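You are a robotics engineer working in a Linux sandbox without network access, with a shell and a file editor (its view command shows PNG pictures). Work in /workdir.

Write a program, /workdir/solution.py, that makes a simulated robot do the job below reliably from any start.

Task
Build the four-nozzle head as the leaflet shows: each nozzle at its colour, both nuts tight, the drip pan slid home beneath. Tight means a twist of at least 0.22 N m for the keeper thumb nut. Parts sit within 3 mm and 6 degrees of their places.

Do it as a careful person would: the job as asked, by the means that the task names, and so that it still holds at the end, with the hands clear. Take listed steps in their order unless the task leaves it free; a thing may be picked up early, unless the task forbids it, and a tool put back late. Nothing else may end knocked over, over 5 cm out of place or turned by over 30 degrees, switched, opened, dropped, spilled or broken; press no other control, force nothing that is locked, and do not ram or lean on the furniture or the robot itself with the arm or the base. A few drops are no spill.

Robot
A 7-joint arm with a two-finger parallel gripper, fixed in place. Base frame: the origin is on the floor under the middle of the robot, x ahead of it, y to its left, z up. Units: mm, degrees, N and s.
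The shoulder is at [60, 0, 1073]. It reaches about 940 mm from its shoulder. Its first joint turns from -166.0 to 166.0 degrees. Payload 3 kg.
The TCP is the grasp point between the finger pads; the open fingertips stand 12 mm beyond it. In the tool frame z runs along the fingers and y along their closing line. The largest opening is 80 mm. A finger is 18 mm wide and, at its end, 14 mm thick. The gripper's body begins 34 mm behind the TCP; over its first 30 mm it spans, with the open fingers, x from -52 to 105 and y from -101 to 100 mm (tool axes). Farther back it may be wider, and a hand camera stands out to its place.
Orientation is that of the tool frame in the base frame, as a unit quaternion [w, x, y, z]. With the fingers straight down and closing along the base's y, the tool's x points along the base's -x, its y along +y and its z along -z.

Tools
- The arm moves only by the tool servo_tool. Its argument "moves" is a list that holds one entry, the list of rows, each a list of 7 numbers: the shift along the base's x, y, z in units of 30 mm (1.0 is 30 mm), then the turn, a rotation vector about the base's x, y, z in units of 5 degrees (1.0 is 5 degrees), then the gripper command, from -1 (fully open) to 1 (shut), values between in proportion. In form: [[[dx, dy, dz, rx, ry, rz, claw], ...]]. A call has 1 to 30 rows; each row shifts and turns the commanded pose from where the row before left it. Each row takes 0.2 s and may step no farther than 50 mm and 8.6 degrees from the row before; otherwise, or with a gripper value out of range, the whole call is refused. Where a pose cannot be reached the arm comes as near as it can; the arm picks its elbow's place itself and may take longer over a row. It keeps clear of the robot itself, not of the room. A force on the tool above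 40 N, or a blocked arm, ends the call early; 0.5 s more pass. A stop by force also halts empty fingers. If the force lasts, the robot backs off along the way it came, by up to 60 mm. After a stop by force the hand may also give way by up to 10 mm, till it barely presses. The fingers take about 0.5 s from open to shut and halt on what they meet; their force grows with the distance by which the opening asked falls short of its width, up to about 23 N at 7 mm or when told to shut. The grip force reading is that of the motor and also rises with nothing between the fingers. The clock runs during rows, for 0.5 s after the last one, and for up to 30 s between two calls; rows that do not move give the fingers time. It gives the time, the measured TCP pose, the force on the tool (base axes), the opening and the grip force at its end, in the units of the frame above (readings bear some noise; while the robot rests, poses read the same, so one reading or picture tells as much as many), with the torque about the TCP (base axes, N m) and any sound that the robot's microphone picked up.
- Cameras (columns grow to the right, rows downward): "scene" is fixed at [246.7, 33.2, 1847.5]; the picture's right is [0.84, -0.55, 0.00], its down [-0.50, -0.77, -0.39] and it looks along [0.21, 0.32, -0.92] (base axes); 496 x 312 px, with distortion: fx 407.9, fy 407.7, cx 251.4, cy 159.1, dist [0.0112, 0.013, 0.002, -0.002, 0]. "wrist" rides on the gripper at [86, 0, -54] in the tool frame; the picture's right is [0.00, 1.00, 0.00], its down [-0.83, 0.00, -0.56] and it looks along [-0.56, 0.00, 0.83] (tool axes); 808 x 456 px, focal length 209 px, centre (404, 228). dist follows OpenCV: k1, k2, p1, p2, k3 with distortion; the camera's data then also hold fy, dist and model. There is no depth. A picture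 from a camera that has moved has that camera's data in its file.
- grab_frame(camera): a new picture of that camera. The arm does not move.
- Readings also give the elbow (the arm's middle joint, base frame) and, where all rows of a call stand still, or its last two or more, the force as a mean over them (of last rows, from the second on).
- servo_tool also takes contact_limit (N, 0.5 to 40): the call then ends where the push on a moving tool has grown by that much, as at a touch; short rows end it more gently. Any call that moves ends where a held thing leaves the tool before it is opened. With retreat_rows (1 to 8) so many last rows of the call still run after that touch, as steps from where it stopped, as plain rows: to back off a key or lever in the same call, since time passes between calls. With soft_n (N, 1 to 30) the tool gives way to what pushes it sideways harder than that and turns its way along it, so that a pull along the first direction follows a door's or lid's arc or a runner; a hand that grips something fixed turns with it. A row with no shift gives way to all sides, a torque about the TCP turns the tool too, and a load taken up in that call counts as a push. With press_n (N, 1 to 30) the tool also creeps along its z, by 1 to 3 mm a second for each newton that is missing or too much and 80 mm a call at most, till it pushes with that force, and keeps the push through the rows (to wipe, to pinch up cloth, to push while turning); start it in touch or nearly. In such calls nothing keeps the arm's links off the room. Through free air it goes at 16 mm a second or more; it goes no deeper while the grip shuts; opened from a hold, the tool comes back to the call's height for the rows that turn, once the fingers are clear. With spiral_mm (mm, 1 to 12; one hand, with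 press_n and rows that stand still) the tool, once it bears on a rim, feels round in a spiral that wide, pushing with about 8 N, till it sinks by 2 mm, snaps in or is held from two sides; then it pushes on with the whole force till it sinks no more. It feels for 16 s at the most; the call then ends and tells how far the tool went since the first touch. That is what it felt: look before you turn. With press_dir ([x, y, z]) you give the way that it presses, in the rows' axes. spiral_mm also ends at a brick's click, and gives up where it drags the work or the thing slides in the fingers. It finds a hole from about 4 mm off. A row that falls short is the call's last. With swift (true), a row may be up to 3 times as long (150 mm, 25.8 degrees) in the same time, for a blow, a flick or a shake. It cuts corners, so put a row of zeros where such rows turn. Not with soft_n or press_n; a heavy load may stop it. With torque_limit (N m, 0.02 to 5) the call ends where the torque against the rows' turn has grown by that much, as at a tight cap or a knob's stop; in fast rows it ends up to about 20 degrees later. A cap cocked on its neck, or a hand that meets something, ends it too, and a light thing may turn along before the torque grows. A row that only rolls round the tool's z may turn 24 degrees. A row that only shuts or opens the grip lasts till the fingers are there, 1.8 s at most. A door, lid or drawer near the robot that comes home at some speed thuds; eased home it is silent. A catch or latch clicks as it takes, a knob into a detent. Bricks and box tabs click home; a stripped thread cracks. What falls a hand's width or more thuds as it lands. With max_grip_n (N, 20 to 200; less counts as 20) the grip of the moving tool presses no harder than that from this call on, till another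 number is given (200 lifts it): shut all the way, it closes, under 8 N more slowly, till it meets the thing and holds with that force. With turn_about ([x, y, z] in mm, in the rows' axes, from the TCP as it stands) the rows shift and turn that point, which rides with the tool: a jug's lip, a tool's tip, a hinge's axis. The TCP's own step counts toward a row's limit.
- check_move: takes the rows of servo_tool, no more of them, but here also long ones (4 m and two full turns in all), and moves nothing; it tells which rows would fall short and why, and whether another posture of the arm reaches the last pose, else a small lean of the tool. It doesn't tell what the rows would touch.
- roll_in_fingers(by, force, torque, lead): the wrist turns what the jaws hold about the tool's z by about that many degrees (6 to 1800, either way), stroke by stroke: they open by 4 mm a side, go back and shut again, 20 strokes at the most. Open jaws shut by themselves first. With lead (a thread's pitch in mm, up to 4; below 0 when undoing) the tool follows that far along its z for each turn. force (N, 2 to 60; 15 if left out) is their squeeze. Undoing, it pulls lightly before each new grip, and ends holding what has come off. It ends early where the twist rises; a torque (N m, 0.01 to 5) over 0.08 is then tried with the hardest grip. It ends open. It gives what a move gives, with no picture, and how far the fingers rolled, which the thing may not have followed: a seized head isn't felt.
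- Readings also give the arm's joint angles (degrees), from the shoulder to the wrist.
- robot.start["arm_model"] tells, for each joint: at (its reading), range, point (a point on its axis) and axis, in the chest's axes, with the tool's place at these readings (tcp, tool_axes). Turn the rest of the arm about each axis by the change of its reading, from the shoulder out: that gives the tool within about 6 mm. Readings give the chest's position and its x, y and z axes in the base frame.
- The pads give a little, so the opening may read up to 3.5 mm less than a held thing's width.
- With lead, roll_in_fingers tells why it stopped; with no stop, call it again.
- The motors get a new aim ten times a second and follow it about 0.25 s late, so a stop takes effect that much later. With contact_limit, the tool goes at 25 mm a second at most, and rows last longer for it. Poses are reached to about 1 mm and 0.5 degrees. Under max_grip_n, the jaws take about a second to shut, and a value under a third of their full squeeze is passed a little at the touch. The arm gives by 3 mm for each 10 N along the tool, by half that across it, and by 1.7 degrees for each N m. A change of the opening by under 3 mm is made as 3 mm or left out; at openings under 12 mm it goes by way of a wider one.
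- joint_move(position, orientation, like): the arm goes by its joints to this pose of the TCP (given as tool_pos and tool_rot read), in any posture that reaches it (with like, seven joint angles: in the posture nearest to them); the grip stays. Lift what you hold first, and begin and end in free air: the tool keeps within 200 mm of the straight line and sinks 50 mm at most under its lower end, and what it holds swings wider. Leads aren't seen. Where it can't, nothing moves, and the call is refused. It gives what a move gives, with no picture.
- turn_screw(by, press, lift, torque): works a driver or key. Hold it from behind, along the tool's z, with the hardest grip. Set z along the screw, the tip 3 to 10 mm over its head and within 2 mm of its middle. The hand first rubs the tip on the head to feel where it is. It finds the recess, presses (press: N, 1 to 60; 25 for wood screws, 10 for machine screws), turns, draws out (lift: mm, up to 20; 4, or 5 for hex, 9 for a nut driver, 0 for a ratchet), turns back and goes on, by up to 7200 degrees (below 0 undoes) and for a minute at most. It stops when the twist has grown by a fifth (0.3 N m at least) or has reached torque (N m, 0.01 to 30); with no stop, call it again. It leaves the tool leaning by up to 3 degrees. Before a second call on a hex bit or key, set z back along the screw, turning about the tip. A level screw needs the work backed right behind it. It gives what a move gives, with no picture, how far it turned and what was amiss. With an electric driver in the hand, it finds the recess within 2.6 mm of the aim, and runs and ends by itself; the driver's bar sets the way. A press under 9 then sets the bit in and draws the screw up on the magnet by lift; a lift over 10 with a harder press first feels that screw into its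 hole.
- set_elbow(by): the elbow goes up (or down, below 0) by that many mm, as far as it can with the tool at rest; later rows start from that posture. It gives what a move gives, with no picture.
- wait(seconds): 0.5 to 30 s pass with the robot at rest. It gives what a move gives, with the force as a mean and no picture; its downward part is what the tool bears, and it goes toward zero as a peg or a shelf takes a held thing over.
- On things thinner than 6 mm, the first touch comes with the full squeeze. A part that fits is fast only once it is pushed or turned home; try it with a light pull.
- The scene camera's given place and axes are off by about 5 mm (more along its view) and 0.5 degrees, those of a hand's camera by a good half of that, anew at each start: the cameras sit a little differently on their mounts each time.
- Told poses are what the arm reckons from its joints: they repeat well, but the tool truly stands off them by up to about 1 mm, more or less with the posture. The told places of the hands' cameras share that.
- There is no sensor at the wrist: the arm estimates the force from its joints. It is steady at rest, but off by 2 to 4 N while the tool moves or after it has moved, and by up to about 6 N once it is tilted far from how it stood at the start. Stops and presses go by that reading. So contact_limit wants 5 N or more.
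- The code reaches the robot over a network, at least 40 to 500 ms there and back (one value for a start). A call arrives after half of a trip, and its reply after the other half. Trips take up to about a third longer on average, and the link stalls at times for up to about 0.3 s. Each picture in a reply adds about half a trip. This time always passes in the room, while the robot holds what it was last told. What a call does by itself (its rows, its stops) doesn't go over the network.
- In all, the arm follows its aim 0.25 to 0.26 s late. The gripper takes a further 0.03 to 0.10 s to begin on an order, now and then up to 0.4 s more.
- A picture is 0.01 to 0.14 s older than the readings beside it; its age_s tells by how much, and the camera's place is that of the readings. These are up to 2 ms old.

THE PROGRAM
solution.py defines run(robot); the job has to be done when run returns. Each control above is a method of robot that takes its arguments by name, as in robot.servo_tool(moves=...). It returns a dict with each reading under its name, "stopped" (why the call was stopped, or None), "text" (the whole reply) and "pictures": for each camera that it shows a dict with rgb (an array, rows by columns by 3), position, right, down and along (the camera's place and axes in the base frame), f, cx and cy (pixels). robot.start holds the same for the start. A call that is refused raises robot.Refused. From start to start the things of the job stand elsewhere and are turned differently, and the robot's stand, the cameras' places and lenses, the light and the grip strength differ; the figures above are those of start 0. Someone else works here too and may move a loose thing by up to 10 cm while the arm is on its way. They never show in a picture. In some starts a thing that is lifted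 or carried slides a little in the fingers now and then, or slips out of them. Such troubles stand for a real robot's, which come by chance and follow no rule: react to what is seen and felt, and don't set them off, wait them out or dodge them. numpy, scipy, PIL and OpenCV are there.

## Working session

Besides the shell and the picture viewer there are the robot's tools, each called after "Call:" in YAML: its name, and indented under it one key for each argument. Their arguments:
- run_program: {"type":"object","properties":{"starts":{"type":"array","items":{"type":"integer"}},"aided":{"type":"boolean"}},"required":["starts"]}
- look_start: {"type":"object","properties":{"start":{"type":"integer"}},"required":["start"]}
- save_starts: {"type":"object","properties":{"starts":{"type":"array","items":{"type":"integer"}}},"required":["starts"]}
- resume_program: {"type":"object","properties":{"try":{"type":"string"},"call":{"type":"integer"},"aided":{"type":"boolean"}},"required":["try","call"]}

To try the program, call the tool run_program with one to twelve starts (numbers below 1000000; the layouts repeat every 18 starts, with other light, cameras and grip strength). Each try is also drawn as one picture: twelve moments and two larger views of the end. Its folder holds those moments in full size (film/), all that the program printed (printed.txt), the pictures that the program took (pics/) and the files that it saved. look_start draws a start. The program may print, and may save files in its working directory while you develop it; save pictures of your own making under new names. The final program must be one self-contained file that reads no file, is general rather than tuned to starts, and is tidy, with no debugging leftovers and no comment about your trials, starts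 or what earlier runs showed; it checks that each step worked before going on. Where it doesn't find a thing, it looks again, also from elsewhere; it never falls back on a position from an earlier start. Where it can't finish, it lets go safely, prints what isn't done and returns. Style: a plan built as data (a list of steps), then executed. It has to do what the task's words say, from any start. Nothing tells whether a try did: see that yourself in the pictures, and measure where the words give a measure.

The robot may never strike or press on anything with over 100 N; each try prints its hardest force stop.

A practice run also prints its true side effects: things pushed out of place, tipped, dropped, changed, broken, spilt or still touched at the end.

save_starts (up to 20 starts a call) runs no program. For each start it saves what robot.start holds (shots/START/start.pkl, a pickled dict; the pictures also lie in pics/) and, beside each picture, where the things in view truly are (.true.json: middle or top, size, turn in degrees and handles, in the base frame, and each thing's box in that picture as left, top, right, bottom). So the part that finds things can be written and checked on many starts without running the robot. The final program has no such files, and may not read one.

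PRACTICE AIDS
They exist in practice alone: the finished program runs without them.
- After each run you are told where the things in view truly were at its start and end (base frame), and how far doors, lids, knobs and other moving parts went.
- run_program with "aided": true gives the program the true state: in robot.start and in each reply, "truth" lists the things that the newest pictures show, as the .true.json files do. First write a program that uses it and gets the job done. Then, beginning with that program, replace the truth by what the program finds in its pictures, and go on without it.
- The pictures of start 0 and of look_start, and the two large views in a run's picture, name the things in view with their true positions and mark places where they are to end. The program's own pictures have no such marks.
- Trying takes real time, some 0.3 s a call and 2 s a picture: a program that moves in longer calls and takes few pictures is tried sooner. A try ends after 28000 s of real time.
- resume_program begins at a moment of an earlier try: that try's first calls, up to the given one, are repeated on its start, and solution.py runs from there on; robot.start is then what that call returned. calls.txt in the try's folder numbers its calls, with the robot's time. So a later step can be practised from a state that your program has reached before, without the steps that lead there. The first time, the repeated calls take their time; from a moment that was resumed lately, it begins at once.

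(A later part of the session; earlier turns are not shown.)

```bash
cd /workdir && cat src/e_plan.py src/f_job.py
```

```text
# ---------------------------------------------------------------- choosing grasps and ways

# point: where the pads meet the part. floor: the height on it that the fingertips keep above while
# it is built in. tilts: the fingers' leans that suit building it in.
Grip = namedtuple("Grip", "point width floor tilts")
GRIPS = {PAN: Grip((0, -42, 14), 12, 4, (8, 16)), BUSH: Grip((0, 0, 20), 34, 15.5, (-16, 16)),
         SPACER: Grip((0, 0, 10), 22, 2, (-16, 16)), KEEPER: Grip((0, 0, 7), 36, 3.5, (-3, 3)),
         NUT: Grip((0, 0, 24), 33, 12, (-2, 2)),
         **{nozzle: Grip((0, 0, 43), 19, 31, (-75, 46)) for nozzle in NOZZLES.values()}}
TILTS = (0, 8, -8, 15, -15, 22, -22, 28, -28, 34, -34, -40, -45, -50)
HEADINGS = np.arange(0, 360, 15)
HOVER, SLACK, EASY_REACH = 42.0, 16.0, 560.0
Carry = namedtuple("Carry", "grasp goal heading")


def lean_of(T, heading):
    """How far the top of a pose's z axis leans towards the heading."""
    return bearing((T[2, 2], T[:3, 2] @ towards(heading)))


def centred(in_hand, shape):
    """A part's pose in the hand once the pads have closed on it, which squares it up between them."""
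    T = in_hand.copy()
    if not isinstance(shape, Turned):
        across = T[:3, 0 if shape is PAN else 1]
        square = Rotation.align_vectors([(0, np.sign(across[1]), 0)], [across])[0].as_matrix()
    else:
        square = Rotation.align_vectors([T[:3, 2] * (1, 0, 1)], [T[:3, 2]])[0].as_matrix()
    T = pose(rotation=square) @ T
    T[1, 3] = 0.0
    return T


def release_for(in_hand, goal, heading):
    """The stance at this heading that puts the held part's origin and axis where the goal has them."""
    s = stance(goal[:3, 3], heading, wrapped(bearing(-in_hand[[2, 0], 2]) - lean_of(goal, heading)))
    return moved(s, goal[:3, 3] - (tool(s) @ in_hand)[:3, 3])


def heading_for(in_hand, goal):
    """The heading that turns a held bar or pan as the goal has it."""
    return bearing(goal[:3, :3] @ in_hand[1, :3]) - 90


def tip_room(s):
    """The height of the fingertips' lowest corner."""
    return s[2] - FINGERTIP * np.cos(np.radians(s[4])) - 9 * abs(np.sin(np.radians(s[4])))


def headings_at(part):
    """The headings from which the fingers can close on a part as it lies."""
    if not isinstance(part.shape, Turned):
        first = bearing(part.T[:3, 1 if part.shape is PAN else 0])
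    elif abs(part.T[2, 2]) < 0.97:
        first = bearing(part.T[:3, 2])
    else:
        return HEADINGS + bearing(part.middle - SHOULDER)
    return [first, first + 180]


def raised(s, z, swerve):
    """The stance at this height over another, drawn in or pushed out as far as the arm's reach asks."""
    inward = towards(bearing(SHOULDER - s[:3]) + swerve) * np.sign(apart(s, SHOULDER) - EASY_REACH)
    options = [moved(np.r_[s[:2], z, s[3:]], pull * inward) for pull in range(0, 200, 20)]
    least_room = min(0.0, wrist_of(s)[1] - 0.1)
    return next((option for option in options
                 if all(wrist_of(t)[1] > least_room for t in between(s, option, 36, 9))), options[0])


class Planner:
    """Chooses stances and ways that keep clear of the bench's things and of the arm's limits."""

    def __init__(self, bench):
        self.bench = bench

    def worth(self, s, opening, rise, target, but=()):
        """How good a stance is to go down to from so far above, with the target in sight."""
        room = min(wrist_of(moved(s, h * UP))[1] for h in (0, rise))
        gaps = []
        for h in np.r_[0:rise:14, rise]:
            gaps.append(self.bench.clearance(moved(s, h * UP), opening, but))
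            if gaps[-1] < 1:
                return -np.inf
        eye = (tool(moved(s, 20 * UP)) @ CAMERA)[:3, 3]
        near = [thing for thing in self.bench.things if apart(thing.middle, target) < 12 or thing in but]
        hidden = any(block.hides(target[None], eye, 2)[0] for block in self.bench.blocks(*near)
                     if block.distance(target) > 8)
        turned = abs(s[3] - bearing(s[:3] - SHOULDER))
        return min(*gaps[1:], 9) + 4 * min(room, 1) - turned / 50 - abs(s[4]) / 8 - 8 * hidden

    def carry(self, part, places, rise, final, alongs=(0,)):
        """The best grasp of a part for one of the places, each a goal pose and a heading or None.

        final says that it is to be built in there; alongs are the places along a bar to try.
        """
        grip, best, best_worth = GRIPS[part.shape], None, -np.inf
        opening, floor = grip.width + SLACK, part.footing + 2
        if part.shape in (BUSH, NUT) and part.T[2, 2] < -0.9:
            grip, floor = grip._replace(point=(0, 0, 0)), floor + 10
        for along, tilt in itertools.product(alongs, TILTS):
            point, picks = apply(part.T, np.add(grip.point, (along, 0, 0))), []
            for heading in headings_at(part):
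                s = stance(point, heading, tilt)
                in_hand = inverse(tool(s)) @ part.T
                ends = [(release_for(in_hand, goal, heading_for(in_hand, goal) if h is None else h), goal)
                        for goal, h in places]
                low, high = grip.tilts if final else (-52, 40)
                ends = [(end, goal) for end, goal in ends if low - 0.5 <= end[4] <= high + 0.5]
                if ends:
                    end, goal = ends[0]
                    floors = (floor, goal[2, 3] + grip.floor if final else TABLE + 2)
                    back = max(0, *((z - tip_room(at)) / np.cos(np.radians(at[4]))
                                    for z, at in zip(floors, (s, end)) if at[4] > -55))
                    s = moved(s, -back * tool(s)[:3, 2])
                    if back < 11:
                        picks.append((self.worth(s, opening, HOVER, point) - abs(along) / 10, s, ends))
            for worth, s, ends in sorted(picks, key=lambda pick: -pick[0])[:2]:
                in_hand = inverse(tool(s)) @ part.T
                for rank, (end, goal) in enumerate(ends):
                    if worth + 13 - rank / 8 <= best_worth or worth == -np.inf:
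                        break
                    end = moved(release_for(in_hand, goal, end[3]), 4 * UP)
                    total = worth - rank / 8 + self.worth(end, grip.width + 10, rise, goal[:3, 3] + 5 * UP, [part])
                    if total > best_worth:
                        best, best_worth = Carry(s, goal, end[3]), total
            if best_worth > 22 - abs(tilt) / 3 - abs(along) / 5:
                break
        note("carry", part.shape.name, final, best_worth, best and best.grasp, best and best.heading)
        return best

    def can_raise(self, part, T):
        """Whether a round part lying at this pose leaves the hand room to lean in over its head."""
        grip, head = GRIPS[part.shape], bearing(T[:3, 2])
        point = apply(T, grip.point) * (1, 1, 0) + (TABLE + 20) * UP
        return all(self.worth(stance(point, *way), grip.width + SLACK, HOVER, point, [part]) > -2
                   for way in ((head, -50), (head + 180, 34)))

    def resting_places(self, part):
        """Lists of places on the table from which a part is easier to build in, the best list first."""
        shape, bench = part.shape, self.bench

        def spots(room, count):
            return [(*spot[:2], bearing(spot - SHOULDER)) for spot in bench.free_spots(part, room, count)]

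        def free(goal):
            return bench.gap(shape, goal, [part]) > 18 and bench.from_edge(apply(goal, shape.skin)).min() > 10

        if not isinstance(shape, Turned):
            turns = (-90, -60, -120, -30, 0, -150, 30) if shape is PAN else range(0, 360, 30)
            goals = [flat(x, y, azimuth + turned) for x, y, azimuth in spots(130, 20) for turned in turns]
            yield [(goal, None) for goal in goals if free(goal)]
            return
        for lean in () if shape in NOZZLES.values() else (0, 14):
            goals = [(flat(x, y, azimuth + turned + side) @ shape.resting(lean), azimuth + turned)
                     for x, y, azimuth in spots(55, 5) for turned in (0, 180, 45, -45, 90, -90, 135)
                     for side in ((0, 180) if lean else (0,))]
            yield [(goal, heading) for goal, heading in goals if free(goal)]
        lean = angle(part.T[:3, 2], UP)
        lying = 97 if lean > 110 else min(set(shape.leans()) - {0, 180}, key=lambda other: abs(other - lean))
        if lean > 30 or shape in NOZZLES.values():
            goals = (flat(x, y, azimuth + turned) @ shape.resting(lying)
                     for x, y, azimuth in spots(100, 30) for turned in (90, -90, 60, -60, 120, -120))
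            goals = itertools.islice((goal for goal in goals if free(goal) and self.can_raise(part, goal)), 16)
            yield [(goal, bearing(goal[:3, 2]) + side) for goal in goals for side in (0, 180)]

    def removal(self, part):
        """The grasp, and the place to set it down, by which a part is best moved; None if there is none."""
        alongs = (0, 20, -20) if part.shape is KEEPER else (0,)
        return next(filter(None, (self.carry(part, places, HOVER, False, alongs)
                                  for places in self.resting_places(part))), None)

    def any_grasp(self, part):
        """Some stance and slack with which the fingers get round a part as it lies, however tightly; or None.

        A nozzle taken askew swings round as they close, so it needs room for that.
        """
        shape, long = part.shape, part.shape in NOZZLES.values()
        alongs = (20, -12, 43, -38) if long else shape.middle[2:]
        for slack, high, ahead in itertools.product((SLACK, 7), (False, True), (0, 6, -6)):
            grasps = []
            for along, turned, tilt in itertools.product(alongs, HEADINGS, TILTS):
                point, heading = apply(part.T, (0, 0, along)), bearing(part.T[:3, 2]) + turned
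                s = stance(point + ahead * towards(heading), heading, tilt)
                s[2] += max(0.0, (point[2] - 4 if high else part.footing + 2) - tip_room(s))
                in_hand = inverse(tool(s)) @ part.T
                skew = abs(in_hand[1, 2])
                worth = self.worth(s, GRIPS[shape].width + slack, HOVER, point) - 12 * skew - abs(along - 20) / 10
                if worth > -np.inf and (not long or skew < 0.1 or skew < 0.9 and
                                        self.bench.gap(shape, tool(s) @ centred(in_hand, shape), [part]) > 0):
                    grasps.append((worth, s))
            if grasps:
                note("pinch", shape.name, slack, high, ahead, *max(grasps, key=lambda entry: entry[0]))
                return max(grasps, key=lambda entry: entry[0])[1], slack
        return None

    def pinch(self, part):
        """Any grasp of a round part, its slack, and the stance that lays the part as it lies on a free spot."""
        if found := self.any_grasp(part):
            grasp, slack = found
            in_hand = centred(inverse(tool(grasp)) @ part.T, part.shape)
            for spot, turned in itertools.product(self.bench.free_spots(part, 100, 8), (0, 180, 90, -90)):
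                end = stance(spot * (1, 1, 0) + (TABLE + grasp[2] - part.footing) * UP,
                             bearing(spot - SHOULDER) + turned, grasp[4])
                if (self.bench.gap(part.shape, tool(end) @ in_hand, [part]) > 18
                        and self.worth(moved(end, 4 * UP), GRIPS[part.shape].width + SLACK, HOVER, spot, [part]) > 0):
                    return grasp, slack, end
        return None

    def drag(self, part):
        """A grasp near the end of a bar, and a place to draw it to, over the table, where it is easier to take."""
        bench, shares = self.bench, np.linspace(0.2, 1, 8)
        alongs = (60, -60, 120, -120, 145, -145)

        def ease(shift):
            point = apply(part.T, (0, 0, 16)) + shift
            worths = [self.worth(stance(point, heading), GRIPS[part.shape].width + SLACK, HOVER, point, [part])
                      for heading in headings_at(part)]
            return max(*worths, -20 - abs(apart(point, SHOULDER) - EASY_REACH) / 5) - np.linalg.norm(shift) / 40

        least = min(8.0, bench.gap(part.shape, part.T, [part]) - 1)
        shifts = [distance * towards(way) for distance in (50, 110, 170) for way in range(0, 360, 15)]
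        shifts = [shift for shift in shifts if bench.from_edge(apply(part.T, part.shape.skin) + shift).min() > 0
                  and all(bench.gap(part.shape, shifted(part.T, k * shift), [part]) > least for k in shares)]
        for shift in sorted(shifts, key=ease, reverse=True)[:15]:
            carry = self.carry(part, [(shifted(part.T, shift), None)], HOVER, False, alongs)
            if carry and all(bench.clearance(moved(carry.grasp, k * shift), 40, [part]) > 1 for k in shares):
                return carry
        return None

    def clear(self, path, opening, part, in_hand):
        """Whether the hand and what it holds can follow the path; the ends may be tighter."""
        stances = [s for a, b in itertools.pairwise(path) for s in between(a, b, 18, 9)]
        least_room = min(0.0, wrist_of(path[0])[1] - 0.2, wrist_of(path[-1])[1] - 0.2)
        for s in stances[len(stances) // 2:] + stances[:len(stances) // 2]:
            out = min(apart(s, end) + 2 * np.abs(s[3:] - end[3:]).sum() for end in (path[0], path[-1]))
            margin = min(0.5 + out / 3, 12)
            if self.bench.clearance(s, opening, [part], least_room) < margin:
                return False
            if part and out > 1:
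                T = tool(s) @ in_hand
                height = apply(T, part.shape.skin)[:, 2].min() - TABLE
                if min(self.bench.gap(part.shape, T, [part]), height) < margin:
                    return False
        return True

    def direct_way(self, start, end, opening, part, in_hand):
        """A clear way between two stances: up or down, across, and up or down again; or None.

        The empty hand keeps to the higher end's level. A held part is kept low for as long as that is clear.
        """
        low, high = sorted((start[2], end[2]))
        heights = np.r_[low:1240:20] if part else np.r_[high:1240:20, high - 20:low - 20:-20]
        middle = (start + end) / 2
        middle[:2] = (SHOULDER + EASY_REACH * towards(bearing(middle[:3] - SHOULDER)))[:2]
        detours = [], [np.r_[middle[:4], 0]], [np.r_[middle[:3], start[3:]], np.r_[middle[:3], end[3:]]]
        for swerve, z in itertools.product((0, 50, -50), heights):
            for detour in detours:
                path = [start, raised(start, z, swerve), *(np.r_[s[:2], z, s[3:]] for s in detour),
                        raised(end, z, swerve), end]
                if self.clear(path, opening, part, in_hand):
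                    for share in (0.85, 0.7, 0.55, 0.4, 0.25) if part and z > start[2] + 20 else ():
                        corner = path[1] + share * (path[2] - path[1])
                        late = [start, np.r_[corner[:2], start[2], corner[3:]], corner, *path[2:]]
                        if self.clear(late, opening, part, in_hand):
< truncated lines 265-315 >
... arm, first = self.arm, []
        if opening and opening != arm.claw and not self.part:
            if self.bench.clearance(arm.stance, opening, (), -np.inf) < 3:
                self.back_off(opening)
            arm.claw, first = opening, [arm.stance]
        arm.move(*first, *self.planner.way(arm.stance, s, arm.opening if self.part else arm.claw,
                                           self.part, self.in_hand))
        arm.reckon()

    def untwist(self):
        """Brings the elbow back over the arm, high above the bench, if it has swung to the side."""
        arm = self.arm
        if abs(arm.reply["joint angles"][2]) > 65:
            azimuth = bearing(arm.T[:3, 3] - SHOULDER)
            self.travel(stance(around(420, azimuth, OVERVIEW + 50), azimuth))
            arm.call("joint_move", position=arm.reply["tool_pos"], orientation=arm.reply["tool_rot"],
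                     like=[azimuth, -25, 0, 130, 0, 70, 0])

    def views_from(self, stances):
        """A picture from each stance, or from as little above it as leaves the hand clear."""
        views = []
        for s in stances:
            free = [t for t in (moved(s, h * UP) for h in range(0, 140, 20)) if self.bench.clearance(t, 80) > 15]
            if free:
                self.travel(free[0], 80.0)
                views.append(self.arm.look())
        return views

    def overviews(self):
        """Stances from which the bench is seen from above to both sides of the frame."""
        azimuth = bearing(self.frame.middle - SHOULDER)
        radius = min(apart(self.frame.middle, SHOULDER) + 40, 670)
        return [stance(around(radius, azimuth + side * 8, OVERVIEW - 10), azimuth + side * 70, -15)
                for side in (-1, 1)]

    def about(self, point, height):
        """Stances from which a place on the bench is seen from three sides."""
        azimuth = bearing(point - SHOULDER)
        middle = around(np.clip(apart(point, SHOULDER), 390, 720), azimuth, TABLE + height)
        return [stance(middle - 30 * towards(azimuth + turned), azimuth + turned, -8) for turned in (-75, 15, 105)]

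    def facing_frame(self, places):
        return [stance(apply(self.frame.T, at), self.facing + turned, tilt) for at, turned, tilt in places]

    def survey(self):
        """Finds everything on the bench, and how the hand camera sits on its mount."""
        arm, bench = self.arm, self.bench
        scene = arm.scene()
        mat = scene.on_level(np.argwhere(scene.colours["mat"])[::7, ::-1], TABLE) - SHOULDER
        middle = bearing(unit(mat[np.hypot(mat[:, 0], mat[:, 1]) < 850]).sum(0))
        arm.move(np.r_[arm.stance[:2], OVERVIEW, arm.stance[3:]])
        bench.things, views = [], []
        for azimuths in ((middle + 18, middle - 18), (middle - 55, middle + 55)):
            if not bench.things:
                views += self.views_from(stance(around(450, a, OVERVIEW), a, -8) for a in azimuths)
                bench.outline(views)
                bench.take_stock(views, [FRAME])
        if not bench.things:
            raise Trouble("the frame is not in sight")
        views += self.views_from(self.overviews())
        bench.things = []
        bench.take_stock(views, [shape for shape in STOCK if shape not in NOZZLES.values()])
        for nozzle in NOZZLES.values():
            bench.find_in_caddy(nozzle, views)
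        if FRAME in bench.missing():
            raise Trouble("the frame is not in sight")
        frame = self.frame
        close = self.views_from(self.facing_frame((
            ((60, 0, 200), 70, -10), ((0, 20, 250), 0, -25), ((-60, 0, 200), -70, -10), ((0, 10, 180), 0, 0))))
        result = fit(FRAME, frame.T, views + close, (10, 10, 1, 0, 0, 5), bench.blocks(frame),
                     (10, 6, 4, 3, 2, 1.5, 1.5), mount=arm.mount)
        note("frame", result.T, result.support, arm.mount[:3, 3])
        if result.support < 0.5:
            raise Trouble("the frame is not seen clearly")
        frame.T = result.T
        bench.things = [frame]
        bench.take_stock(views)
        for t in bench.things: note(t.shape.name, t.T)
        self.restock()

    def read_marks(self):
        """The hole for each colour, from the marks on the front of the bridge."""
        for at in ((0, -75, 165), (0, -100, 175), (10, -65, 185)):
            for view in self.views_from(self.facing_frame([(at, 0, 8)])):
                tints = np.array([view.tint(apply(self.frame.T, np.add(MARK, (x, 0, 0))),
                                            apply(self.frame.T, np.add(MARK, (x + 25, 0, 0)))) for x in HOLES])
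                likeness = unit(tints) @ unit(np.array(list(MARK_TINTS.values()))).T
                colours = [list(MARK_TINTS)[i] for i in likeness.argmax(1)]
                note("marks", colours, tints.ravel())
                if len(set(colours)) == len(HOLES) and np.linalg.norm(tints, axis=1).min() > 0.25:
                    return dict(zip(colours, HOLES))
        raise Trouble("the colour marks can't be read")

    def restock(self):
        """Looks for whatever is missing: where it was last, then farther and farther about."""
        bench = self.bench
        azimuth = bearing(self.frame.middle - SHOULDER)
        rounds = [self.about(thing.middle, height) for height in (190, 300) for thing in bench.lost]
        rounds += [self.about(around(600, azimuth + turned, 0), 300) for turned in (-35, 0, 35)]
        for stances in rounds:
            if set(bench.missing()) - {LEAFLET, CADDY}:
                views = self.views_from(stances)
                bench.strike_off(views)
                bench.take_stock(views, fallen=True)

    def refit(self, part, views, spread, reaches=(8, 5, 3, 2, 1.5)):
        """Corrects a part's pose from the pictures, which have to show it there."""
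        result = fit(part.shape, part.T, views, spread, self.bench.blocks(part), reaches, bearing(part.T[:3, 2]))
        note("refit", part.shape.name, result.T, result.support, result.count, "by", result.T[:3, 3] - part.T[:3, 3])
        if result.support < part.sure:
            self.bench.lose(part)
            raise Trouble(f"the {part.shape.name} is not where it was")
        part.T = result.T

    def pick(self, part, grasp, exactly=True, slack=SLACK):
        """Takes hold of a part, aiming the grasp anew from each closer look; exactly is for building in."""
        arm, grip, planned = self.arm, GRIPS[part.shape], part.T
        upright = isinstance(part.shape, Turned) and abs(part.T[2, 2]) > 0.97
        spin = 0 if upright and part.shape is not NUT else 30
        pitch = 2 if abs(part.T[2, 2]) < 0.97 else 0
        above, wide = moved(grasp, HOVER * UP), grip.width + SLACK + 14
        self.travel(above, wide if self.bench.clearance(above, wide) > 3 else grip.width + slack)
        views = [arm.look()]
        if self.bench.strike_off(views):
            raise Trouble("something on the bench has been moved")
        self.refit(part, views, (10, 10, 0.5, 0, pitch, spin))
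        if upright:
            grasp = moved(grasp, part.T[:3, 3] - planned[:3, 3])
        else:
            grasp = stance_of(part.T @ inverse(planned) @ tool(grasp))
        arm.claw = grip.width + slack
        arm.move(moved(grasp, (HOVER - 6) * UP), moved(grasp, 8 * UP), step=15)
        arm.settle(grasp)
        views.append(arm.look())
        self.refit(part, views, (2, 2, 1, 0, pitch, spin / 5), (3, 2, 1.5))
        arm.grip(0)
        note("gripped", arm.opening, (inverse(views[-1].tool) @ part.T)[:3, 3], arm.T[:3, 3] - views[-1].tool[:3, 3])
        if arm.opening < EMPTY or exactly and not grip.width - 7 < arm.opening < grip.width + 3:
            self.bench.lose(part)
            raise Trouble(f"the fingers missed the {part.shape.name}")
        self.part, self.in_hand = part, centred(inverse(views[-1].tool) @ part.T, part.shape)

    def lift(self):
        """Lifts the held part out of the caddy or its seat, and over the small parts."""
        upright = (self.arm.T @ self.in_hand)[2, 2] > 0.9
        self.arm.rise(86 if self.part.shape in NOZZLES.values() and upright else 36)

    def check_hold(self, view):
        """Measures how the part sits in the fingers. Returns how far it has slid; None if it isn't made out."""
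        shape, held, heading = self.part.shape, view.tool @ self.in_hand, self.arm.stance[3]
        best = first = fit(shape, held, [view], (2, 0.5, 3, 0, 4, 0), reaches=(4, 3, 2, 1.5), heading=heading)
        to_beat = first.support + 0.08
        if first.support < 0.65:
            for drop, pitch in itertools.product((0, 5, -5, 10), (0, -8, 8, -18, 18, -30, 30, -45, 45)):
                guess = nudged(held, np.r_[-drop * UP, pitch * view.tool[:3, 1]], view.tool[:3, 3])
                other = fit(shape, guess, [view], (4, 0.5, 4, 0, 6, 0), heading=heading)
                worth = other.support - max(0.0, angle(other.T[:3, 2], held[:3, 2]) - 4) / 120
                if other.count > 20 and worth > to_beat:
                    best, to_beat = other, worth
        slide = np.abs(apply(best.T, shape.skin) - apply(held, shape.skin)).max()
        note("hold", (inverse(view.tool) @ best.T)[:3, 3], self.in_hand[:3, 3], lean_of(best.T, heading) - lean_of(held, heading), first.support, best.support, best.count, "slide", slide)
        if best.support < self.part.sure:
            return None
        if slide < 2 and isinstance(shape, Turned):
            best = fit(shape, held, [view], (1, 0.5, 0.1, 0, 0.3, 0), reaches=(2, 1.5), heading=heading)
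        self.in_hand = centred(inverse(view.tool) @ best.T, shape)
        self.part.T = view.tool @ self.in_hand
        return slide

    def release(self):
        """Opens the fingers from the part and lifts them off it."""
        part = self.part
        self.arm.ease()
        part.T = self.arm.T @ self.in_hand
        self.arm.grip(GRIPS[part.shape].width + 10)
        self.part = None
        self.arm.rise(HOVER)
        return part

    def set_down(self, goal, heading):
        """Puts the held part on the table. Unless it was put squarely on its foot, it is then looked for."""
        self.travel(moved(release_for(self.in_hand, goal, heading), HOVER * UP))
        view = self.arm.look()
        if self.bench.strike_off([view], self.part):
            raise Trouble("something on the bench has been moved")
        slide = self.check_hold(view)
        s = release_for(self.in_hand, goal, heading)
        if abs(s[4] - self.arm.stance[4]) > 8:
            s = moved(self.arm.stance, -HOVER * UP)
        s[2] += max(0.0, TABLE + 1 - tip_room(s))
        self.arm.move(moved(s, 20 * UP), step=15)
        self.arm.advance(s, -UP)
        part = self.release()
        if slide is None or angle(part.T[:3, 2], UP) > 5:
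            self.bench.lose(part)
        else:
            part.T = flat(*part.T[:2, 3], bearing(part.T[:3, 0]))

    def shift(self, part):
        """Moves a part to a free place that is easy to reach, upright if it can. Returns whether it could."""
        if carry := self.planner.removal(part):
            self.pick(part, carry.grasp, exactly=False)
            self.lift()
            self.set_down(carry.goal, carry.heading)
            return True
        if part.shape is KEEPER and (carry := self.planner.drag(part)):
            self.pick(part, carry.grasp)
            pull = (carry.goal - part.T)[:3, 3] * (1, 1, 0)
            self.arm.move(moved(self.arm.stance, pull + UP), step=12, contact_limit=15)
            self.release()
            part.T = flat(*part.T[:2, 3], bearing(part.T[:3, 0]))
            return True
        if isinstance(part.shape, Turned) and (pinch := self.planner.pinch(part)):
            grasp, slack, end = pinch
            self.pick(part, grasp, exactly=False, slack=slack)
            self.lift()
            self.travel(moved(end, HOVER * UP))
            self.arm.advance(end, -UP)
            self.bench.lose(self.release())
            return True
        return False

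    def fetch(self, shape, places, rise):
        """Takes a part so that it can be built in at one of the places. Returns that place.

        One that lies out of reach or the wrong way for that is first set down in a better place;
        failing that, a part that lies close to it is.
        """
        for _ in range(5):
            self.restock()
            parts = sorted(self.bench.loose(shape), key=lambda part: apart(part.middle, self.arm.T[:3, 3]))
            if not parts:
                raise Trouble(f"no {shape.name} is in sight")
            for part in parts:
                if carry := self.planner.carry(part, places, rise, True):
                    self.pick(part, carry.grasp)
                    self.lift()
                    return carry.goal, carry.heading
            neighbours = [thing for part in parts for thing in self.bench.others(*parts)
                          if thing.loose and thing.shape in (BUSH, SPACER, NUT, KEEPER)
                          and min(b.distance(apply(part.T, GRIPS[shape].point)) for b in thing.blocks) < 50]
            if not any(self.shift(thing) for thing in parts + neighbours):
                self.bench.lose(parts[0])
                break
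        raise Trouble(f"the {shape.name} lies where the fingers can't take it")

    def back_off(self, opening):
        """Lifts the hand, and what it holds, out of a tight place."""
        arm, part = self.arm, self.part
        arm.ease()
        for risen in range(0, 125, 25):
            above = moved(arm.stance, 25 * UP)
            gaps = [self.bench.clearance(arm.stance, opening, [part], -np.inf)]
            if part:
                gaps.append(self.bench.gap(part.shape, arm.T @ self.in_hand, [part]))
            if risen and min(gaps) > 12 or wrist_of(above)[1] < min(0.0, wrist_of(arm.stance)[1]):
                break
            arm.follow(between(arm.stance, above, 12, 5))

    def let_go(self):
        """Sets down whatever the fingers still hold on a free spot, and backs off."""
        part = self.part
        if part and self.arm.opening < EMPTY:
            self.part = None
            self.bench.lose(Thing(part.shape, self.arm.T @ self.in_hand))
            self.bench.lose(part)
        elif part:
            self.back_off(self.arm.opening)
            part.T = self.arm.T @ self.in_hand
            for goal, heading in itertools.chain.from_iterable(self.planner.resting_places(part)):
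                heading = heading_for(self.in_hand, goal) if heading is None else heading
                s = moved(release_for(self.in_hand, goal, heading), 4 * UP)
                worth = self.planner.worth(s, self.arm.opening + 10, HOVER, goal[:3, 3], [part])
                if abs(s[4]) < 55 and worth > -np.inf:
                    return self.set_down(goal, heading)
            raise Trouble(f"there is no place to set the {part.shape.name} down")
        else:
            self.arm.grip(max(self.arm.claw, self.arm.opening + 10))
        self.back_off(self.arm.opening)
```

```bash
cd /workdir && cat src/g_build.py; cat dev/harness.py dev/inject2.py dev/mk.sh dev/final.py dev/res.sh dev/lg.sh
```

```text
# ---------------------------------------------------------------- building the head

# seat: the part's pose on the frame. entry: how far above its seat it begins to fit.
Step = namedtuple("Step", "title action shape seat entry")
ATTEMPTS = 8
THREAD_PITCH, TIGHT = 1.25, 0.35
PAN_ENTRY, HANDLE_END, NOZZLE_SEAT = -56.0, -64.0, 120.0


class Builder(Hands):
    """Carries out the steps and checks each of them."""

    def line_up(self, seat, heading, rise):
        """Holds the part so far over its seat, measuring both from there. Returns the stance at the seat."""
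        frame = self.frame.T
        for _ in range(4):
            s = release_for(self.in_hand, frame @ seat, heading)
            self.travel(moved(s, rise * UP))
            view = self.arm.look()
            slide = self.check_hold(view)
            if slide is None:
                raise Trouble(f"the {self.part.shape.name} can't be made out in the fingers")
            near = fit(FRAME, frame, [view], (2, 2, 1, 0, 0, 0.3), self.bench.blocks(self.frame), (3, 2, 1.5))
            note("near", (inverse(self.frame.T) @ near.T)[:3, 3], near.support, near.count)
            if near.support > SURE:
                frame = near.T
            s = release_for(self.in_hand, frame @ seat, heading)
            if any(self.bench.clearance(moved(s, h * UP), self.arm.opening + 6, [self.part]) < -1
                   for h in (2, 20, rise)):
                break
            if slide < 3:
                return s
        raise Trouble(f"the {self.part.shape.name} has slid too far in the fingers")

    def take_for(self, step, seat):
        """Fetches the step's part, unless it is still in hand. Returns its seat and the hand's heading there."""
        goal = self.frame.T @ seat
        if isinstance(step.shape, Turned):
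            places = [(goal, self.facing + turned) for turned in sorted(wrapped(HEADINGS), key=abs)]
        else:
            places = [(goal @ flat(0, 0, turned, 0), None) for turned in ((0,) if step.shape is PAN else (0, 180))]
        goal, heading = self.fetch(step.shape, places, step.entry + 12)
        return inverse(self.frame.T) @ goal, heading

    def lower_in(self, step, seat, heading, slack):
        """Lowers the held part onto its seat. Where it catches, it is felt in or lined up again."""
        arm = self.arm
        for _ in range(3):
            s = self.line_up(seat, heading, step.entry + 12)
            arm.settle(moved(s, (step.entry + 3) * UP))
            short = arm.advance(s, -UP)
            note("short", short, arm.T[:3, 3] - s[:3])
            for width in (3, 4):
                if short > slack:
                    arm.follow([arm.stance] * 3, press_n=8, spiral_mm=width, press_dir=[0, 0, -1])
                    short = arm.T[2, 3] - s[2]
                    note("spiral", short, arm.T[:3, 3] - s[:3])
            if short <= slack:
                return
            arm.move(np.r_[arm.stance[:2], s[2] + step.entry + 12, s[3:]], step=12)
        raise Trouble(f"the {step.shape.name} does not go into its place")

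    def over_seat(self, step, views, heights=(0,)):
        """The pose in which the pictures show the step's part on its seat or straight over it, or None."""
        seat = self.frame.T @ step.seat
        others = self.bench.blocks(*(t for t in self.bench.all(step.shape) if apart(t.T[:3, 3], seat[:3, 3]) < 30))
        spin = 30 if step.shape is NUT else 0 if isinstance(step.shape, Turned) else 1
        fits = [fit(step.shape, shifted(seat @ turned, z * UP), views, (2, 2, 3, 0, 0, spin), others)
                for z in heights for turned in step.shape.spins]
        best = max(fits, key=lambda found: found.support * (found.count > 15))
        note("seated", step.shape.name, (inverse(seat) @ best.T)[:3, 3], best.support, best.count)
        seen = best.support > SURE and best.count > 15
        return best.T if seen and apart(best.T[:3, 3], seat[:3, 3]) < 2.5 else None

    def seated(self, step, T):
        return T is not None and np.linalg.norm((T - self.frame.T @ step.seat)[:3, 3]) < 2.5

    def accept(self, step, part, views):
        """Books a part as built in, if the pictures, or else a second look, show it in its place."""
        self.bench.lose(part)
        if not (self.seated(step, self.over_seat(step, views))
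                or self.seated(step, self.over_seat(step, self.look_at(step)))):
            raise Trouble(f"the {step.shape.name} is not seen in its place")
        self.bench.lost.remove(part)
        self.bench.things.append(Thing(step.shape, self.frame.T @ step.seat, loose=False))

    def look_at(self, step):
        x, _, z = step.seat[:3, 3] + step.shape.high * UP
        at, tilt = ((x, -90, 90), 0) if step.shape is PAN else ((x, -10, z + 45), 0)
        return self.views_from(self.facing_frame([(at, turned, tilt) for turned in (-25, 25)]))

    def insert(self, step):
        self.lower_in(step, *self.take_for(step, step.seat), slack=2.2)
        self.accept(step, self.release(), [self.arm.look()])

    def slide_in(self, step):
        """Sets the pan between its rails, slides it in by its handle and pushes it the last of the way."""
        arm, bench, inward = self.arm, self.bench, self.frame.T[:3, 1]
        self.restock()
        for part in [thing for thing in bench.things if thing.shape in GRIPS and thing.shape is not PAN]:
            if bench.gap(APRON, self.frame.T, bench.others(part)) < 3 and not self.shift(part):
                raise Trouble(f"the {part.shape.name} lies in the pan's way")
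        self.lower_in(step, *self.take_for(step, pose((0, PAN_ENTRY, PLATE_TOP))), slack=2.5)
        arm.ease()
        start = moved(arm.stance, 0.3 * UP)
        travel = max(d for d in range(0, 46, 2) if d == 0 or
                     self.bench.clearance(moved(start, d * inward + 4 * UP), 24, [self.part]) > 4)
        if arm.follow(between(start, moved(start, travel * inward), 5, 5), contact_limit=15):
            arm.move(start, step=8)
            raise Trouble("the drip pan catches on its way in")
        pan = self.part
        pan.T = arm.T @ self.in_hand
        arm.grip(24)
        self.part = None
        end = apply(pan.T, (0, HANDLE_END, 0))
        pushing = stance(end * (1, 1, 0) + (TABLE + PLATE_TOP + 18) * UP - 10.6 * inward, self.facing, 8)
        arm.move(moved(arm.stance, -10 * inward), moved(pushing, -8 * inward), step=10)
        arm.grip(0)
        left = (apply(self.frame.T @ step.seat, (0, HANDLE_END, 0)) - end) @ inward
        short = arm.advance(moved(pushing, left * inward), inward)
        note("pan", travel, left, short)
        pan.T = shifted(pan.T, (left - short) * inward)
        arm.move(moved(arm.stance, -18 * inward), moved(arm.stance, 45 * UP - 22 * inward), step=12)
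        arm.grip(60)
        self.accept(step, pan, [arm.look()])

    def make_room(self, step):
        """Moves aside the parts that the fingers could not take any more with the nozzles in the frame."""
        self.restock()
        later = copy.copy(self.bench)
        standing = [Thing(nozzle, self.frame.T @ pose((x, 0, NOZZLE_SEAT)))
                    for nozzle, x in zip(NOZZLES.values(), HOLES)]
        for part in [thing for shape in (SPACER, KEEPER, NUT) for thing in self.bench.loose(shape)]:
            later.things = self.bench.things + standing
            if not Planner(later).removal(part):
                self.shift(part)

    def start_nut(self, step):
        """Takes hold of the nut that is on the stud already, or else fetches one and sets it there."""
        stud = (self.frame.T @ step.seat)[:3, 3]
        for nut in self.bench.loose(NUT):
            if apart(nut.middle, stud) < 5:
                point, opening = apply(nut.T, GRIPS[NUT].point), GRIPS[NUT].width + SLACK
                return self.pick(nut, max((stance(point, heading) for heading in HEADINGS),
                                          key=lambda s: self.planner.worth(s, opening, HOVER, point)))
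        self.lower_in(step._replace(entry=2), *self.take_for(step, shifted(step.seat, 8 * UP)), slack=3.5)
        if np.linalg.norm(apply(self.in_hand, GRIPS[NUT].point)) > 4 or abs(self.arm.stance[4]) > 3.5:
            raise Trouble("the thumb nut has slid too far in the fingers")

    def screw_on(self, step):
        """Rolls a nut down its stud till it is tight."""
        arm = self.arm
        self.start_nut(step)
        nut, self.part = self.part, None
        nut.T = self.frame.T @ step.seat
        self.bench.lose(nut)
        heading, wrist = arm.stance[3], arm.reply["joint angles"][6]
        for _ in range(5):
            if stopped := arm.call("roll_in_fingers", by=720, force=15, torque=TIGHT, lead=THREAD_PITCH):
                break
        arm.grip(max(arm.opening, GRIPS[NUT].width + 12))
        arm.rise(HOVER)
        arm.turn_back(heading, wrist)
        if "torque asked for" not in (stopped or ""):
            raise Trouble("the thumb nut is not tight yet")
        self.accept(step, nut, [arm.look()])

    def persist(self, action, *arguments):
        """Tries an action again and again, setting things right after each trouble."""
        for attempt in range(ATTEMPTS):
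            try:
                if attempt:
                    self.let_go()
                self.untwist()
                return action(*arguments)
            except Trouble as trouble:
                print(f"Trouble: {trouble}")
                note("TROUBLE", trouble)
                last = trouble
        raise last

    def carry_out(self, step):
        """Does a step. If its part was lost over its seat, that is the first place to look for it."""
        for part in list(self.bench.lost):
            if part.shape is step.shape and apart(part.T[:3, 3], (self.frame.T @ step.seat)[:3, 3]) < 25:
                T = self.over_seat(step, self.look_at(step), range(0, step.entry + 1, 4))
                if T is not None:
                    done = self.seated(step, T) and step.shape is not NUT
                    self.bench.lost.remove(part)
                    self.bench.things.append(Thing(step.shape, T, loose=not done))
                    if done:
                        return
        step.action(self, step)

    def stand_clear(self):
        azimuth = bearing(self.arm.T[:3, 3] - SHOULDER)
        self.travel(stance(around(400, azimuth, OVERVIEW - 40), azimuth), 80.0)


def make_plan(holes, colours):
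    """The leaflet's steps, given the hole of each colour and the order in which to take the nozzles."""
    return [
        Step("slide the drip pan home", Builder.slide_in, PAN, pose((0, 3, PLATE_TOP)), 16),
        *(Step(f"seat guide bush {i}", Builder.insert, BUSH, pose((x, 0, 96)), 14)
          for i, x in enumerate(HOLES, 1)),
        Step("make room around the frame", Builder.make_room, None, None, None),
        *(Step(f"put the {colour} nozzle in at its mark", Builder.insert, NOZZLES[colour],
               pose((holes[colour], 0, NOZZLE_SEAT)), 72) for colour in colours),
        *(Step(f"put spacer {i} on its stud", Builder.insert, SPACER, pose((x, 0, BRIDGE_TOP)), 35)
          for i, x in enumerate(STUDS, 1)),
        Step("lay the keeper bar over the nozzles", Builder.insert, KEEPER, pose((0, 0, 125)), 51),
        *(Step(f"screw thumb nut {i} tight", Builder.screw_on, NUT, pose((x, 0, 135)), 10)
          for i, x in enumerate(STUDS, 1)),
    ]


def run(robot):
    builder, steps = Builder(robot), None
    try:
        builder.persist(builder.survey)
        holes = builder.persist(builder.read_marks)
        reach = {thing.shape: apart(thing.middle, SHOULDER) for thing in builder.bench.things}
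        steps = make_plan(holes, sorted(holes, key=lambda colour: reach.get(NOZZLES[colour], np.inf)))
        while steps:
            note("STEP", steps[0].title); checkpoint(builder, holes, steps)
            builder.persist(builder.carry_out, steps[0])
            print(f"Done: {steps.pop(0).title}")
    except Trouble as trouble:
        print(f"Stopped: {trouble}")
        print("Not done:", "; ".join(step.title for step in steps) if steps else "the whole job")
    for action in (builder.let_go, builder.stand_clear):
        try:
            action()
        except Trouble as trouble:
            print(f"Trouble in clearing away: {trouble}")


# ================================================================ development harness
import pickle, time
np.set_printoptions(suppress=True, precision=2, linewidth=170)
LOG = open("log.txt", "w"); T0 = time.process_time()
def note(*items):
    def show(x):
        if isinstance(x, np.ndarray) and x.shape == (4, 4):
            return f"{x[:3,3].round(2)} yaw {bearing(x[:3,0]):.2f} lean {angle(x[:3,2],UP):.2f}"
        if isinstance(x, (float, np.floating)): return f"{x:.2f}"
        return str(x)
    print(*map(show, items), file=LOG, flush=True)
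class Spy:
    def __init__(self, robot):
        self.robot, self.start, self.Refused, self.n, self.pics, self.opening = robot, robot.start, robot.Refused, 0, 0, robot.start["opening"]
        self.truth = None
    def __getattr__(self, name):
        def call(**kw):
            self.n += 1
            try:
                r = getattr(self.robot, name)(**kw)
            except self.robot.Refused as e:
                note(f"  #{self.n} {name} REFUSED", e); raise
            self.truth = r.get("truth", self.truth)
            if name == "grab_frame":
                pic = r["pictures"][kw["camera"]]
                pickle.dump((kw["camera"], pic, self.opening, r.get("truth")), open(f"v{self.n:03d}.pkl", "wb"))
                note(f"  #{self.n} picture", kw["camera"])
            elif name != "check_move":
                self.opening = r["opening"]
                known = ('t','tool_pos','tool_rot','force','wrist_torque','opening','grip_force','joint angles','elbow','chest position','chest axes',"joints allow a turn about the tool's z of",'truth')
                extra = [l for l in r["text"].split("\n") if l.split(":")[0] not in known and not l.startswith("mean f")]
                opts = {k: v for k, v in kw.items() if k != "moves"}
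                note(f"  #{self.n}", name if name != "servo_tool" else f"{len(kw['moves'][0])}r", opts or "", "t", r["t"], r["tool_pos"], "F", r["force"], "o", r["opening"], r["grip_force"], "j", np.round(r["joint angles"]).astype(int)[[2,3,4,5,6]], *extra)
            return r
        return call
def checkpoint(H, holes, steps):
    n = H.arm.robot.n
    note("  checkpoint", n, "cpu", time.process_time() - T0)
    pack = lambda things: [(t.shape.name, t.T, t.loose) for t in things]
    pickle.dump((pack(H.bench.things), H.arm.mount, H.bench.grid, H.bench.inland, n, holes, [s.title for s in steps], pack(H.bench.lost)), open(f'state{n:03d}.pkl', 'wb'))
def load_state(H, path):
    th, mount, H.bench.grid, H.bench.inland, n, holes, titles, lost = pickle.load(open('/workdir/runs/' + path + '.pkl', 'rb'))
    names = {s.name: s for s in STOCK}
    H.bench.things = [Thing(names[k], T, l) for k, T, l in th]; H.arm.mount = mount; H.arm.claw = H.arm.opening
    H.bench.lost = [Thing(names[k], T, l) for k, T, l in lost]
    plan = {s.title: s for s in make_plan(holes, list(holes))}
    return holes, [plan[t] for t in titles]
_print = print
def print(*a, **k):
    if "file" in k or not str(a[0]).startswith(("Done", "Not done")): _print(*a, **k)
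_run = run
def run(robot):
    _run(Spy(robot))
def resume(robot, path, count=99):
    H = Builder(Spy(robot)); holes, steps = load_state(H, path)
    for step in steps[:count]:
        note("STEP", step.title); checkpoint(H, holes, steps[steps.index(step):] if False else [s for s in steps[[t.title for t in steps].index(step.title):]])
        H.persist(H.carry_out, step); print("Done:", step.title)

# ---------------- practice only: opens the fingers in mid-carry, then the normal plan recovers
CHANCE = {"nozzle": 0.6, "other": 0.4}
def mishaps(robot):
    rng = np.random.default_rng(int(np.asarray(robot.start["pictures"]["wrist"]["rgb"]).sum()))
    H = Builder(Spy(robot)); arm = H.arm; armed = [False]; plain = H.travel
    def truth(shape):
        key = shape.name.split()[0] if shape in NOZZLES.values() else shape.name
        iF = inverse(H.frame.T)
        return [(apply(iF, t["centre"]).round().astype(int).tolist(), t.get("tilt"), round(apart(t["centre"], SHOULDER))) for t in arm.robot.truth or [] if key in t["name"]]
    def travel(s, opening=None):
        if not (H.part and armed[0]): return plain(s, opening)
        armed[0] = False; path = [arm.stance]
        for t in H.planner.way(arm.stance, s, arm.opening, H.part, H.in_hand): path += between(path[-1], t, 45, 7.5)
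        k = int(rng.integers(0, max(1, min(len(path) - 5, 10))))
        rows, aim = [], arm.aim
        for i, t in enumerate(path[1:k + 4]):
            T = tool(t); spin = Rotation.from_matrix(T[:3, :3] @ aim[:3, :3].T).as_rotvec(degrees=True)
            rows.append([*((T[:3, 3] - aim[:3, 3]) / 30).tolist(), *(spin / 5).tolist(), 1 - (arm.opening + 14) / 40 if i >= k else 1]); aim = T
        arm.call("servo_tool", moves=[rows])
        note("INJECT", H.part.shape.name, "at", apply(inverse(H.frame.T), arm.T[:3, 3]).round(), "row", k, "of", len(path))
        arm.grip(0)
        raise Dropped("test drop")
    H.travel = travel
    H.persist(H.survey); holes = H.persist(H.read_marks)
    reach = {thing.shape: apart(thing.middle, SHOULDER) for thing in H.bench.things}
    steps = make_plan(holes, sorted(holes, key=lambda colour: reach.get(NOZZLES[colour], np.inf)))
    global ATTEMPTS; ATTEMPTS = 4
    failed = []
    for i, step in enumerate(steps):
        if step.shape is None: H.persist(H.carry_out, step); continue
        x = step.seat[0, 3]
        if any(f.shape is not PAN and (f.seat[0, 3] == x and f.shape in (BUSH, SPACER) or f.shape is SPACER and step.shape in (KEEPER, NUT) or f.shape is KEEPER) for f in failed): continue
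        note("STEP", step.title); checkpoint(H, holes, steps[i:])
        armed[0] = hit = rng.random() < CHANCE["nozzle" if step.shape in NOZZLES.values() else "other"]
        t0 = arm.reply["t"]
        try:
            H.persist(H.carry_out, step)
            if hit: note("RESULT ok", step.title, round(arm.reply["t"] - t0))
        except Trouble as t:
            note("RESULT FAIL", step.title, t, truth(step.shape)); failed.append(step)
            try: H.let_go()
            except Trouble: return
            for thing in list(H.bench.lost):
                if thing.shape in H.bench.missing(): H.bench.things.append(Thing(thing.shape, flat(-900, 0), False))
            H.bench.lost = []
    H.stand_clear()
_p2 = print
def print(*a, **k):
    if "file" in k: _p2(*a, **k)
run = mishaps
# mk.sh [state [count]]: builds the development program
cd /workdir; cat src/*.py dev/harness.py > solution.py
if [ -n "$1" ]; then printf 'def run(robot):\n    resume(robot, "%s", %s)\n' "$1" "${2:-99}" >> solution.py; fi
python -m pyflakes solution.py 2>/dev/null; python -m py_compile solution.py
# builds the final program from src: drops the development notes
import glob,re,sys
text=''.join(open(m).read() for m in sorted(glob.glob('/workdir/src/*.py')))
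lines=[l for l in text.split('\n') if not re.match(r'\s*(for t in bench.things: )?note\(',l)]
open(sys.argv[1] if len(sys.argv)>1 else '/workdir/solution.py','w').write('\n'.join(lines).rstrip()+'\n')
# res.sh run: outcome of each injected drop
cd /workdir; for f in runs/$1_*/log.txt; do awk -v f=$(dirname $f | sed 's/.*start//') '/^STEP/{tr="";inj="";fl="";n=0} /^INJECT/{sub(/^INJECT /,""); inj=$0} /^fallen/&&fl==""{for(i=1;i<=NF;i++) if($i=="lean") fl="lean "$(i+1)} /^gripped/{n++} /^TROUBLE/&&!/test drop/{sub(/^TROUBLE /,""); tr=tr "; " substr($0,1,50)} /^RESULT/{sub(/^RESULT /,""); print f, $0, "|", fl, "picks", n, tr}' $f; done | sed 's/ in at its mark//; s/put the //; s/ on its stud//; s/seat guide //; s/screw thumb //; s/ tight//; s/lay the //; s/ bar over the nozzles//' | cut -c1-${2:-260}
# lg.sh run from to : compact log between two patterns, without robot calls
awk "/$2/,/${3:-NEVER}/" runs/$1/log.txt | grep -v -E "^  #|^advance|^found" | sed 's/  */ /g; s/\[ /[/g; s/ \]/]/g; s/lean 0.00//' | cut -c1-${4:-130}
```

```bash
cd /workdir && sed -n 215,290p src/e_plan.py; sed -n 1,40p src/f_job.py
```

```text
            point = apply(part.T, (0, 0, 16)) + shift
            worths = [self.worth(stance(point, heading), GRIPS[part.shape].width + SLACK, HOVER, point, [part])
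                      for heading in headings_at(part)]
            return max(*worths, -20 - abs(apart(point, SHOULDER) - EASY_REACH) / 5) - np.linalg.norm(shift) / 40

        least = min(8.0, bench.gap(part.shape, part.T, [part]) - 1)
        shifts = [distance * towards(way) for distance in (50, 110, 170) for way in range(0, 360, 15)]
        shifts = [shift for shift in shifts if bench.from_edge(apply(part.T, part.shape.skin) + shift).min() > 0
                  and all(bench.gap(part.shape, shifted(part.T, k * shift), [part]) > least for k in shares)]
        for shift in sorted(shifts, key=ease, reverse=True)[:15]:
            carry = self.carry(part, [(shifted(part.T, shift), None)], HOVER, False, alongs)
            if carry and all(bench.clearance(moved(carry.grasp, k * shift), 40, [part]) > 1 for k in shares):
                return carry
        return None

    def clear(self, path, opening, part, in_hand):
        """Whether the hand and what it holds can follow the path; the ends may be tighter."""
        stances = [s for a, b in itertools.pairwise(path) for s in between(a, b, 18, 9)]
        least_room = min(0.0, wrist_of(path[0])[1] - 0.2, wrist_of(path[-1])[1] - 0.2)
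        for s in stances[len(stances) // 2:] + stances[:len(stances) // 2]:
            out = min(apart(s, end) + 2 * np.abs(s[3:] - end[3:]).sum() for end in (path[0], path[-1]))
            margin = min(0.5 + out / 3, 12)
            if self.bench.clearance(s, opening, [part], least_room) < margin:
                return False
            if part and out > 1:
                T = tool(s) @ in_hand
                height = apply(T, part.shape.skin)[:, 2].min() - TABLE
                if min(self.bench.gap(part.shape, T, [part]), height) < margin:
                    return False
        return True

    def direct_way(self, start, end, opening, part, in_hand):
        """A clear way between two stances: up or down, across, and up or down again; or None.

        The empty hand keeps to the higher end's level. A held part is kept low for as long as that is clear.
        """
        low, high = sorted((start[2], end[2]))
        heights = np.r_[low:1240:20] if part else np.r_[high:1240:20, high - 20:low - 20:-20]
        middle = (start + end) / 2
        middle[:2] = (SHOULDER + EASY_REACH * towards(bearing(middle[:3] - SHOULDER)))[:2]
        detours = [], [np.r_[middle[:4], 0]], [np.r_[middle[:3], start[3:]], np.r_[middle[:3], end[3:]]]
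        for swerve, z in itertools.product((0, 50, -50), heights):
            for detour in detours:
                path = [start, raised(start, z, swerve), *(np.r_[s[:2], z, s[3:]] for s in detour),
                        raised(end, z, swerve), end]
                if self.clear(path, opening, part, in_hand):
                    for share in (0.85, 0.7, 0.55, 0.4, 0.25) if part and z > start[2] + 20 else ():
                        corner = path[1] + share * (path[2] - path[1])
                        late = [start, np.r_[corner[:2], start[2], corner[3:]], corner, *path[2:]]
                        if self.clear(late, opening, part, in_hand):
                            return late[1:]
                    return path[1:]
        return None

    def way_out(self, s, *load):
        """The nearest stance beside this one from which the hand can rise with nothing over it."""
        beside = (moved(s, distance * towards(way)) for distance in (0, 40, 90) for way in range(0, 360, 45))
        return next((t for t in beside if self.clear([s, t, raised(t, max(t[2], 1020), 0)], *load)), s)

    def way(self, start, end, opening, part=None, in_hand=None):
        """A clear way between two stances, with a step aside at its ends if need be."""
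        load = opening, part, in_hand
        if path := self.direct_way(start, end, *load):
            return path
        first, last = self.way_out(start, *load), self.way_out(end, *load)
        if path := self.direct_way(first, last, *load):
            return [first, *path, end]
        raise Trouble("there is no clear way for the hand")


# ---------------------------------------------------------------- finding and handling the parts

OVERVIEW, EMPTY = 1100.0, 3.0
MARK = (-15.0, -22.0, 103.5)
MARK_TINTS = {"red": (-0.9, 0.0), "yellow": (-0.15, 1.0), "green": (0.8, 0.45), "blue": (0.6, -0.8)}


def around(radius, azimuth, z):
    """A point at this distance and bearing from the shoulder."""
    return (SHOULDER + radius * towards(azimuth)) * (1, 1, 0) + z * UP


class Hands:
    """Finds, fetches and sets down the parts."""

    def __init__(self, robot):
        self.arm, self.bench = Arm(robot), Bench()
        self.planner = Planner(self.bench)
        self.part, self.in_hand = None, None

    @property
    def frame(self):
        return self.bench.all(FRAME)[0]

    @property
    def facing(self):
        return bearing(self.frame.T[:3, 1])

    def travel(self, s, opening=None):
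        """Goes to a stance by a clear way; empty fingers first take the given opening."""
        arm, first = self.arm, []
        if opening and opening != arm.claw and not self.part:
            if self.bench.clearance(arm.stance, opening, (), -np.inf) < 3:
                self.back_off(opening)
            arm.claw, first = opening, [arm.stance]
        arm.move(*first, *self.planner.way(arm.stance, s, arm.opening if self.part else arm.claw,
                                           self.part, self.in_hand))
        arm.reckon()

    def untwist(self):
```

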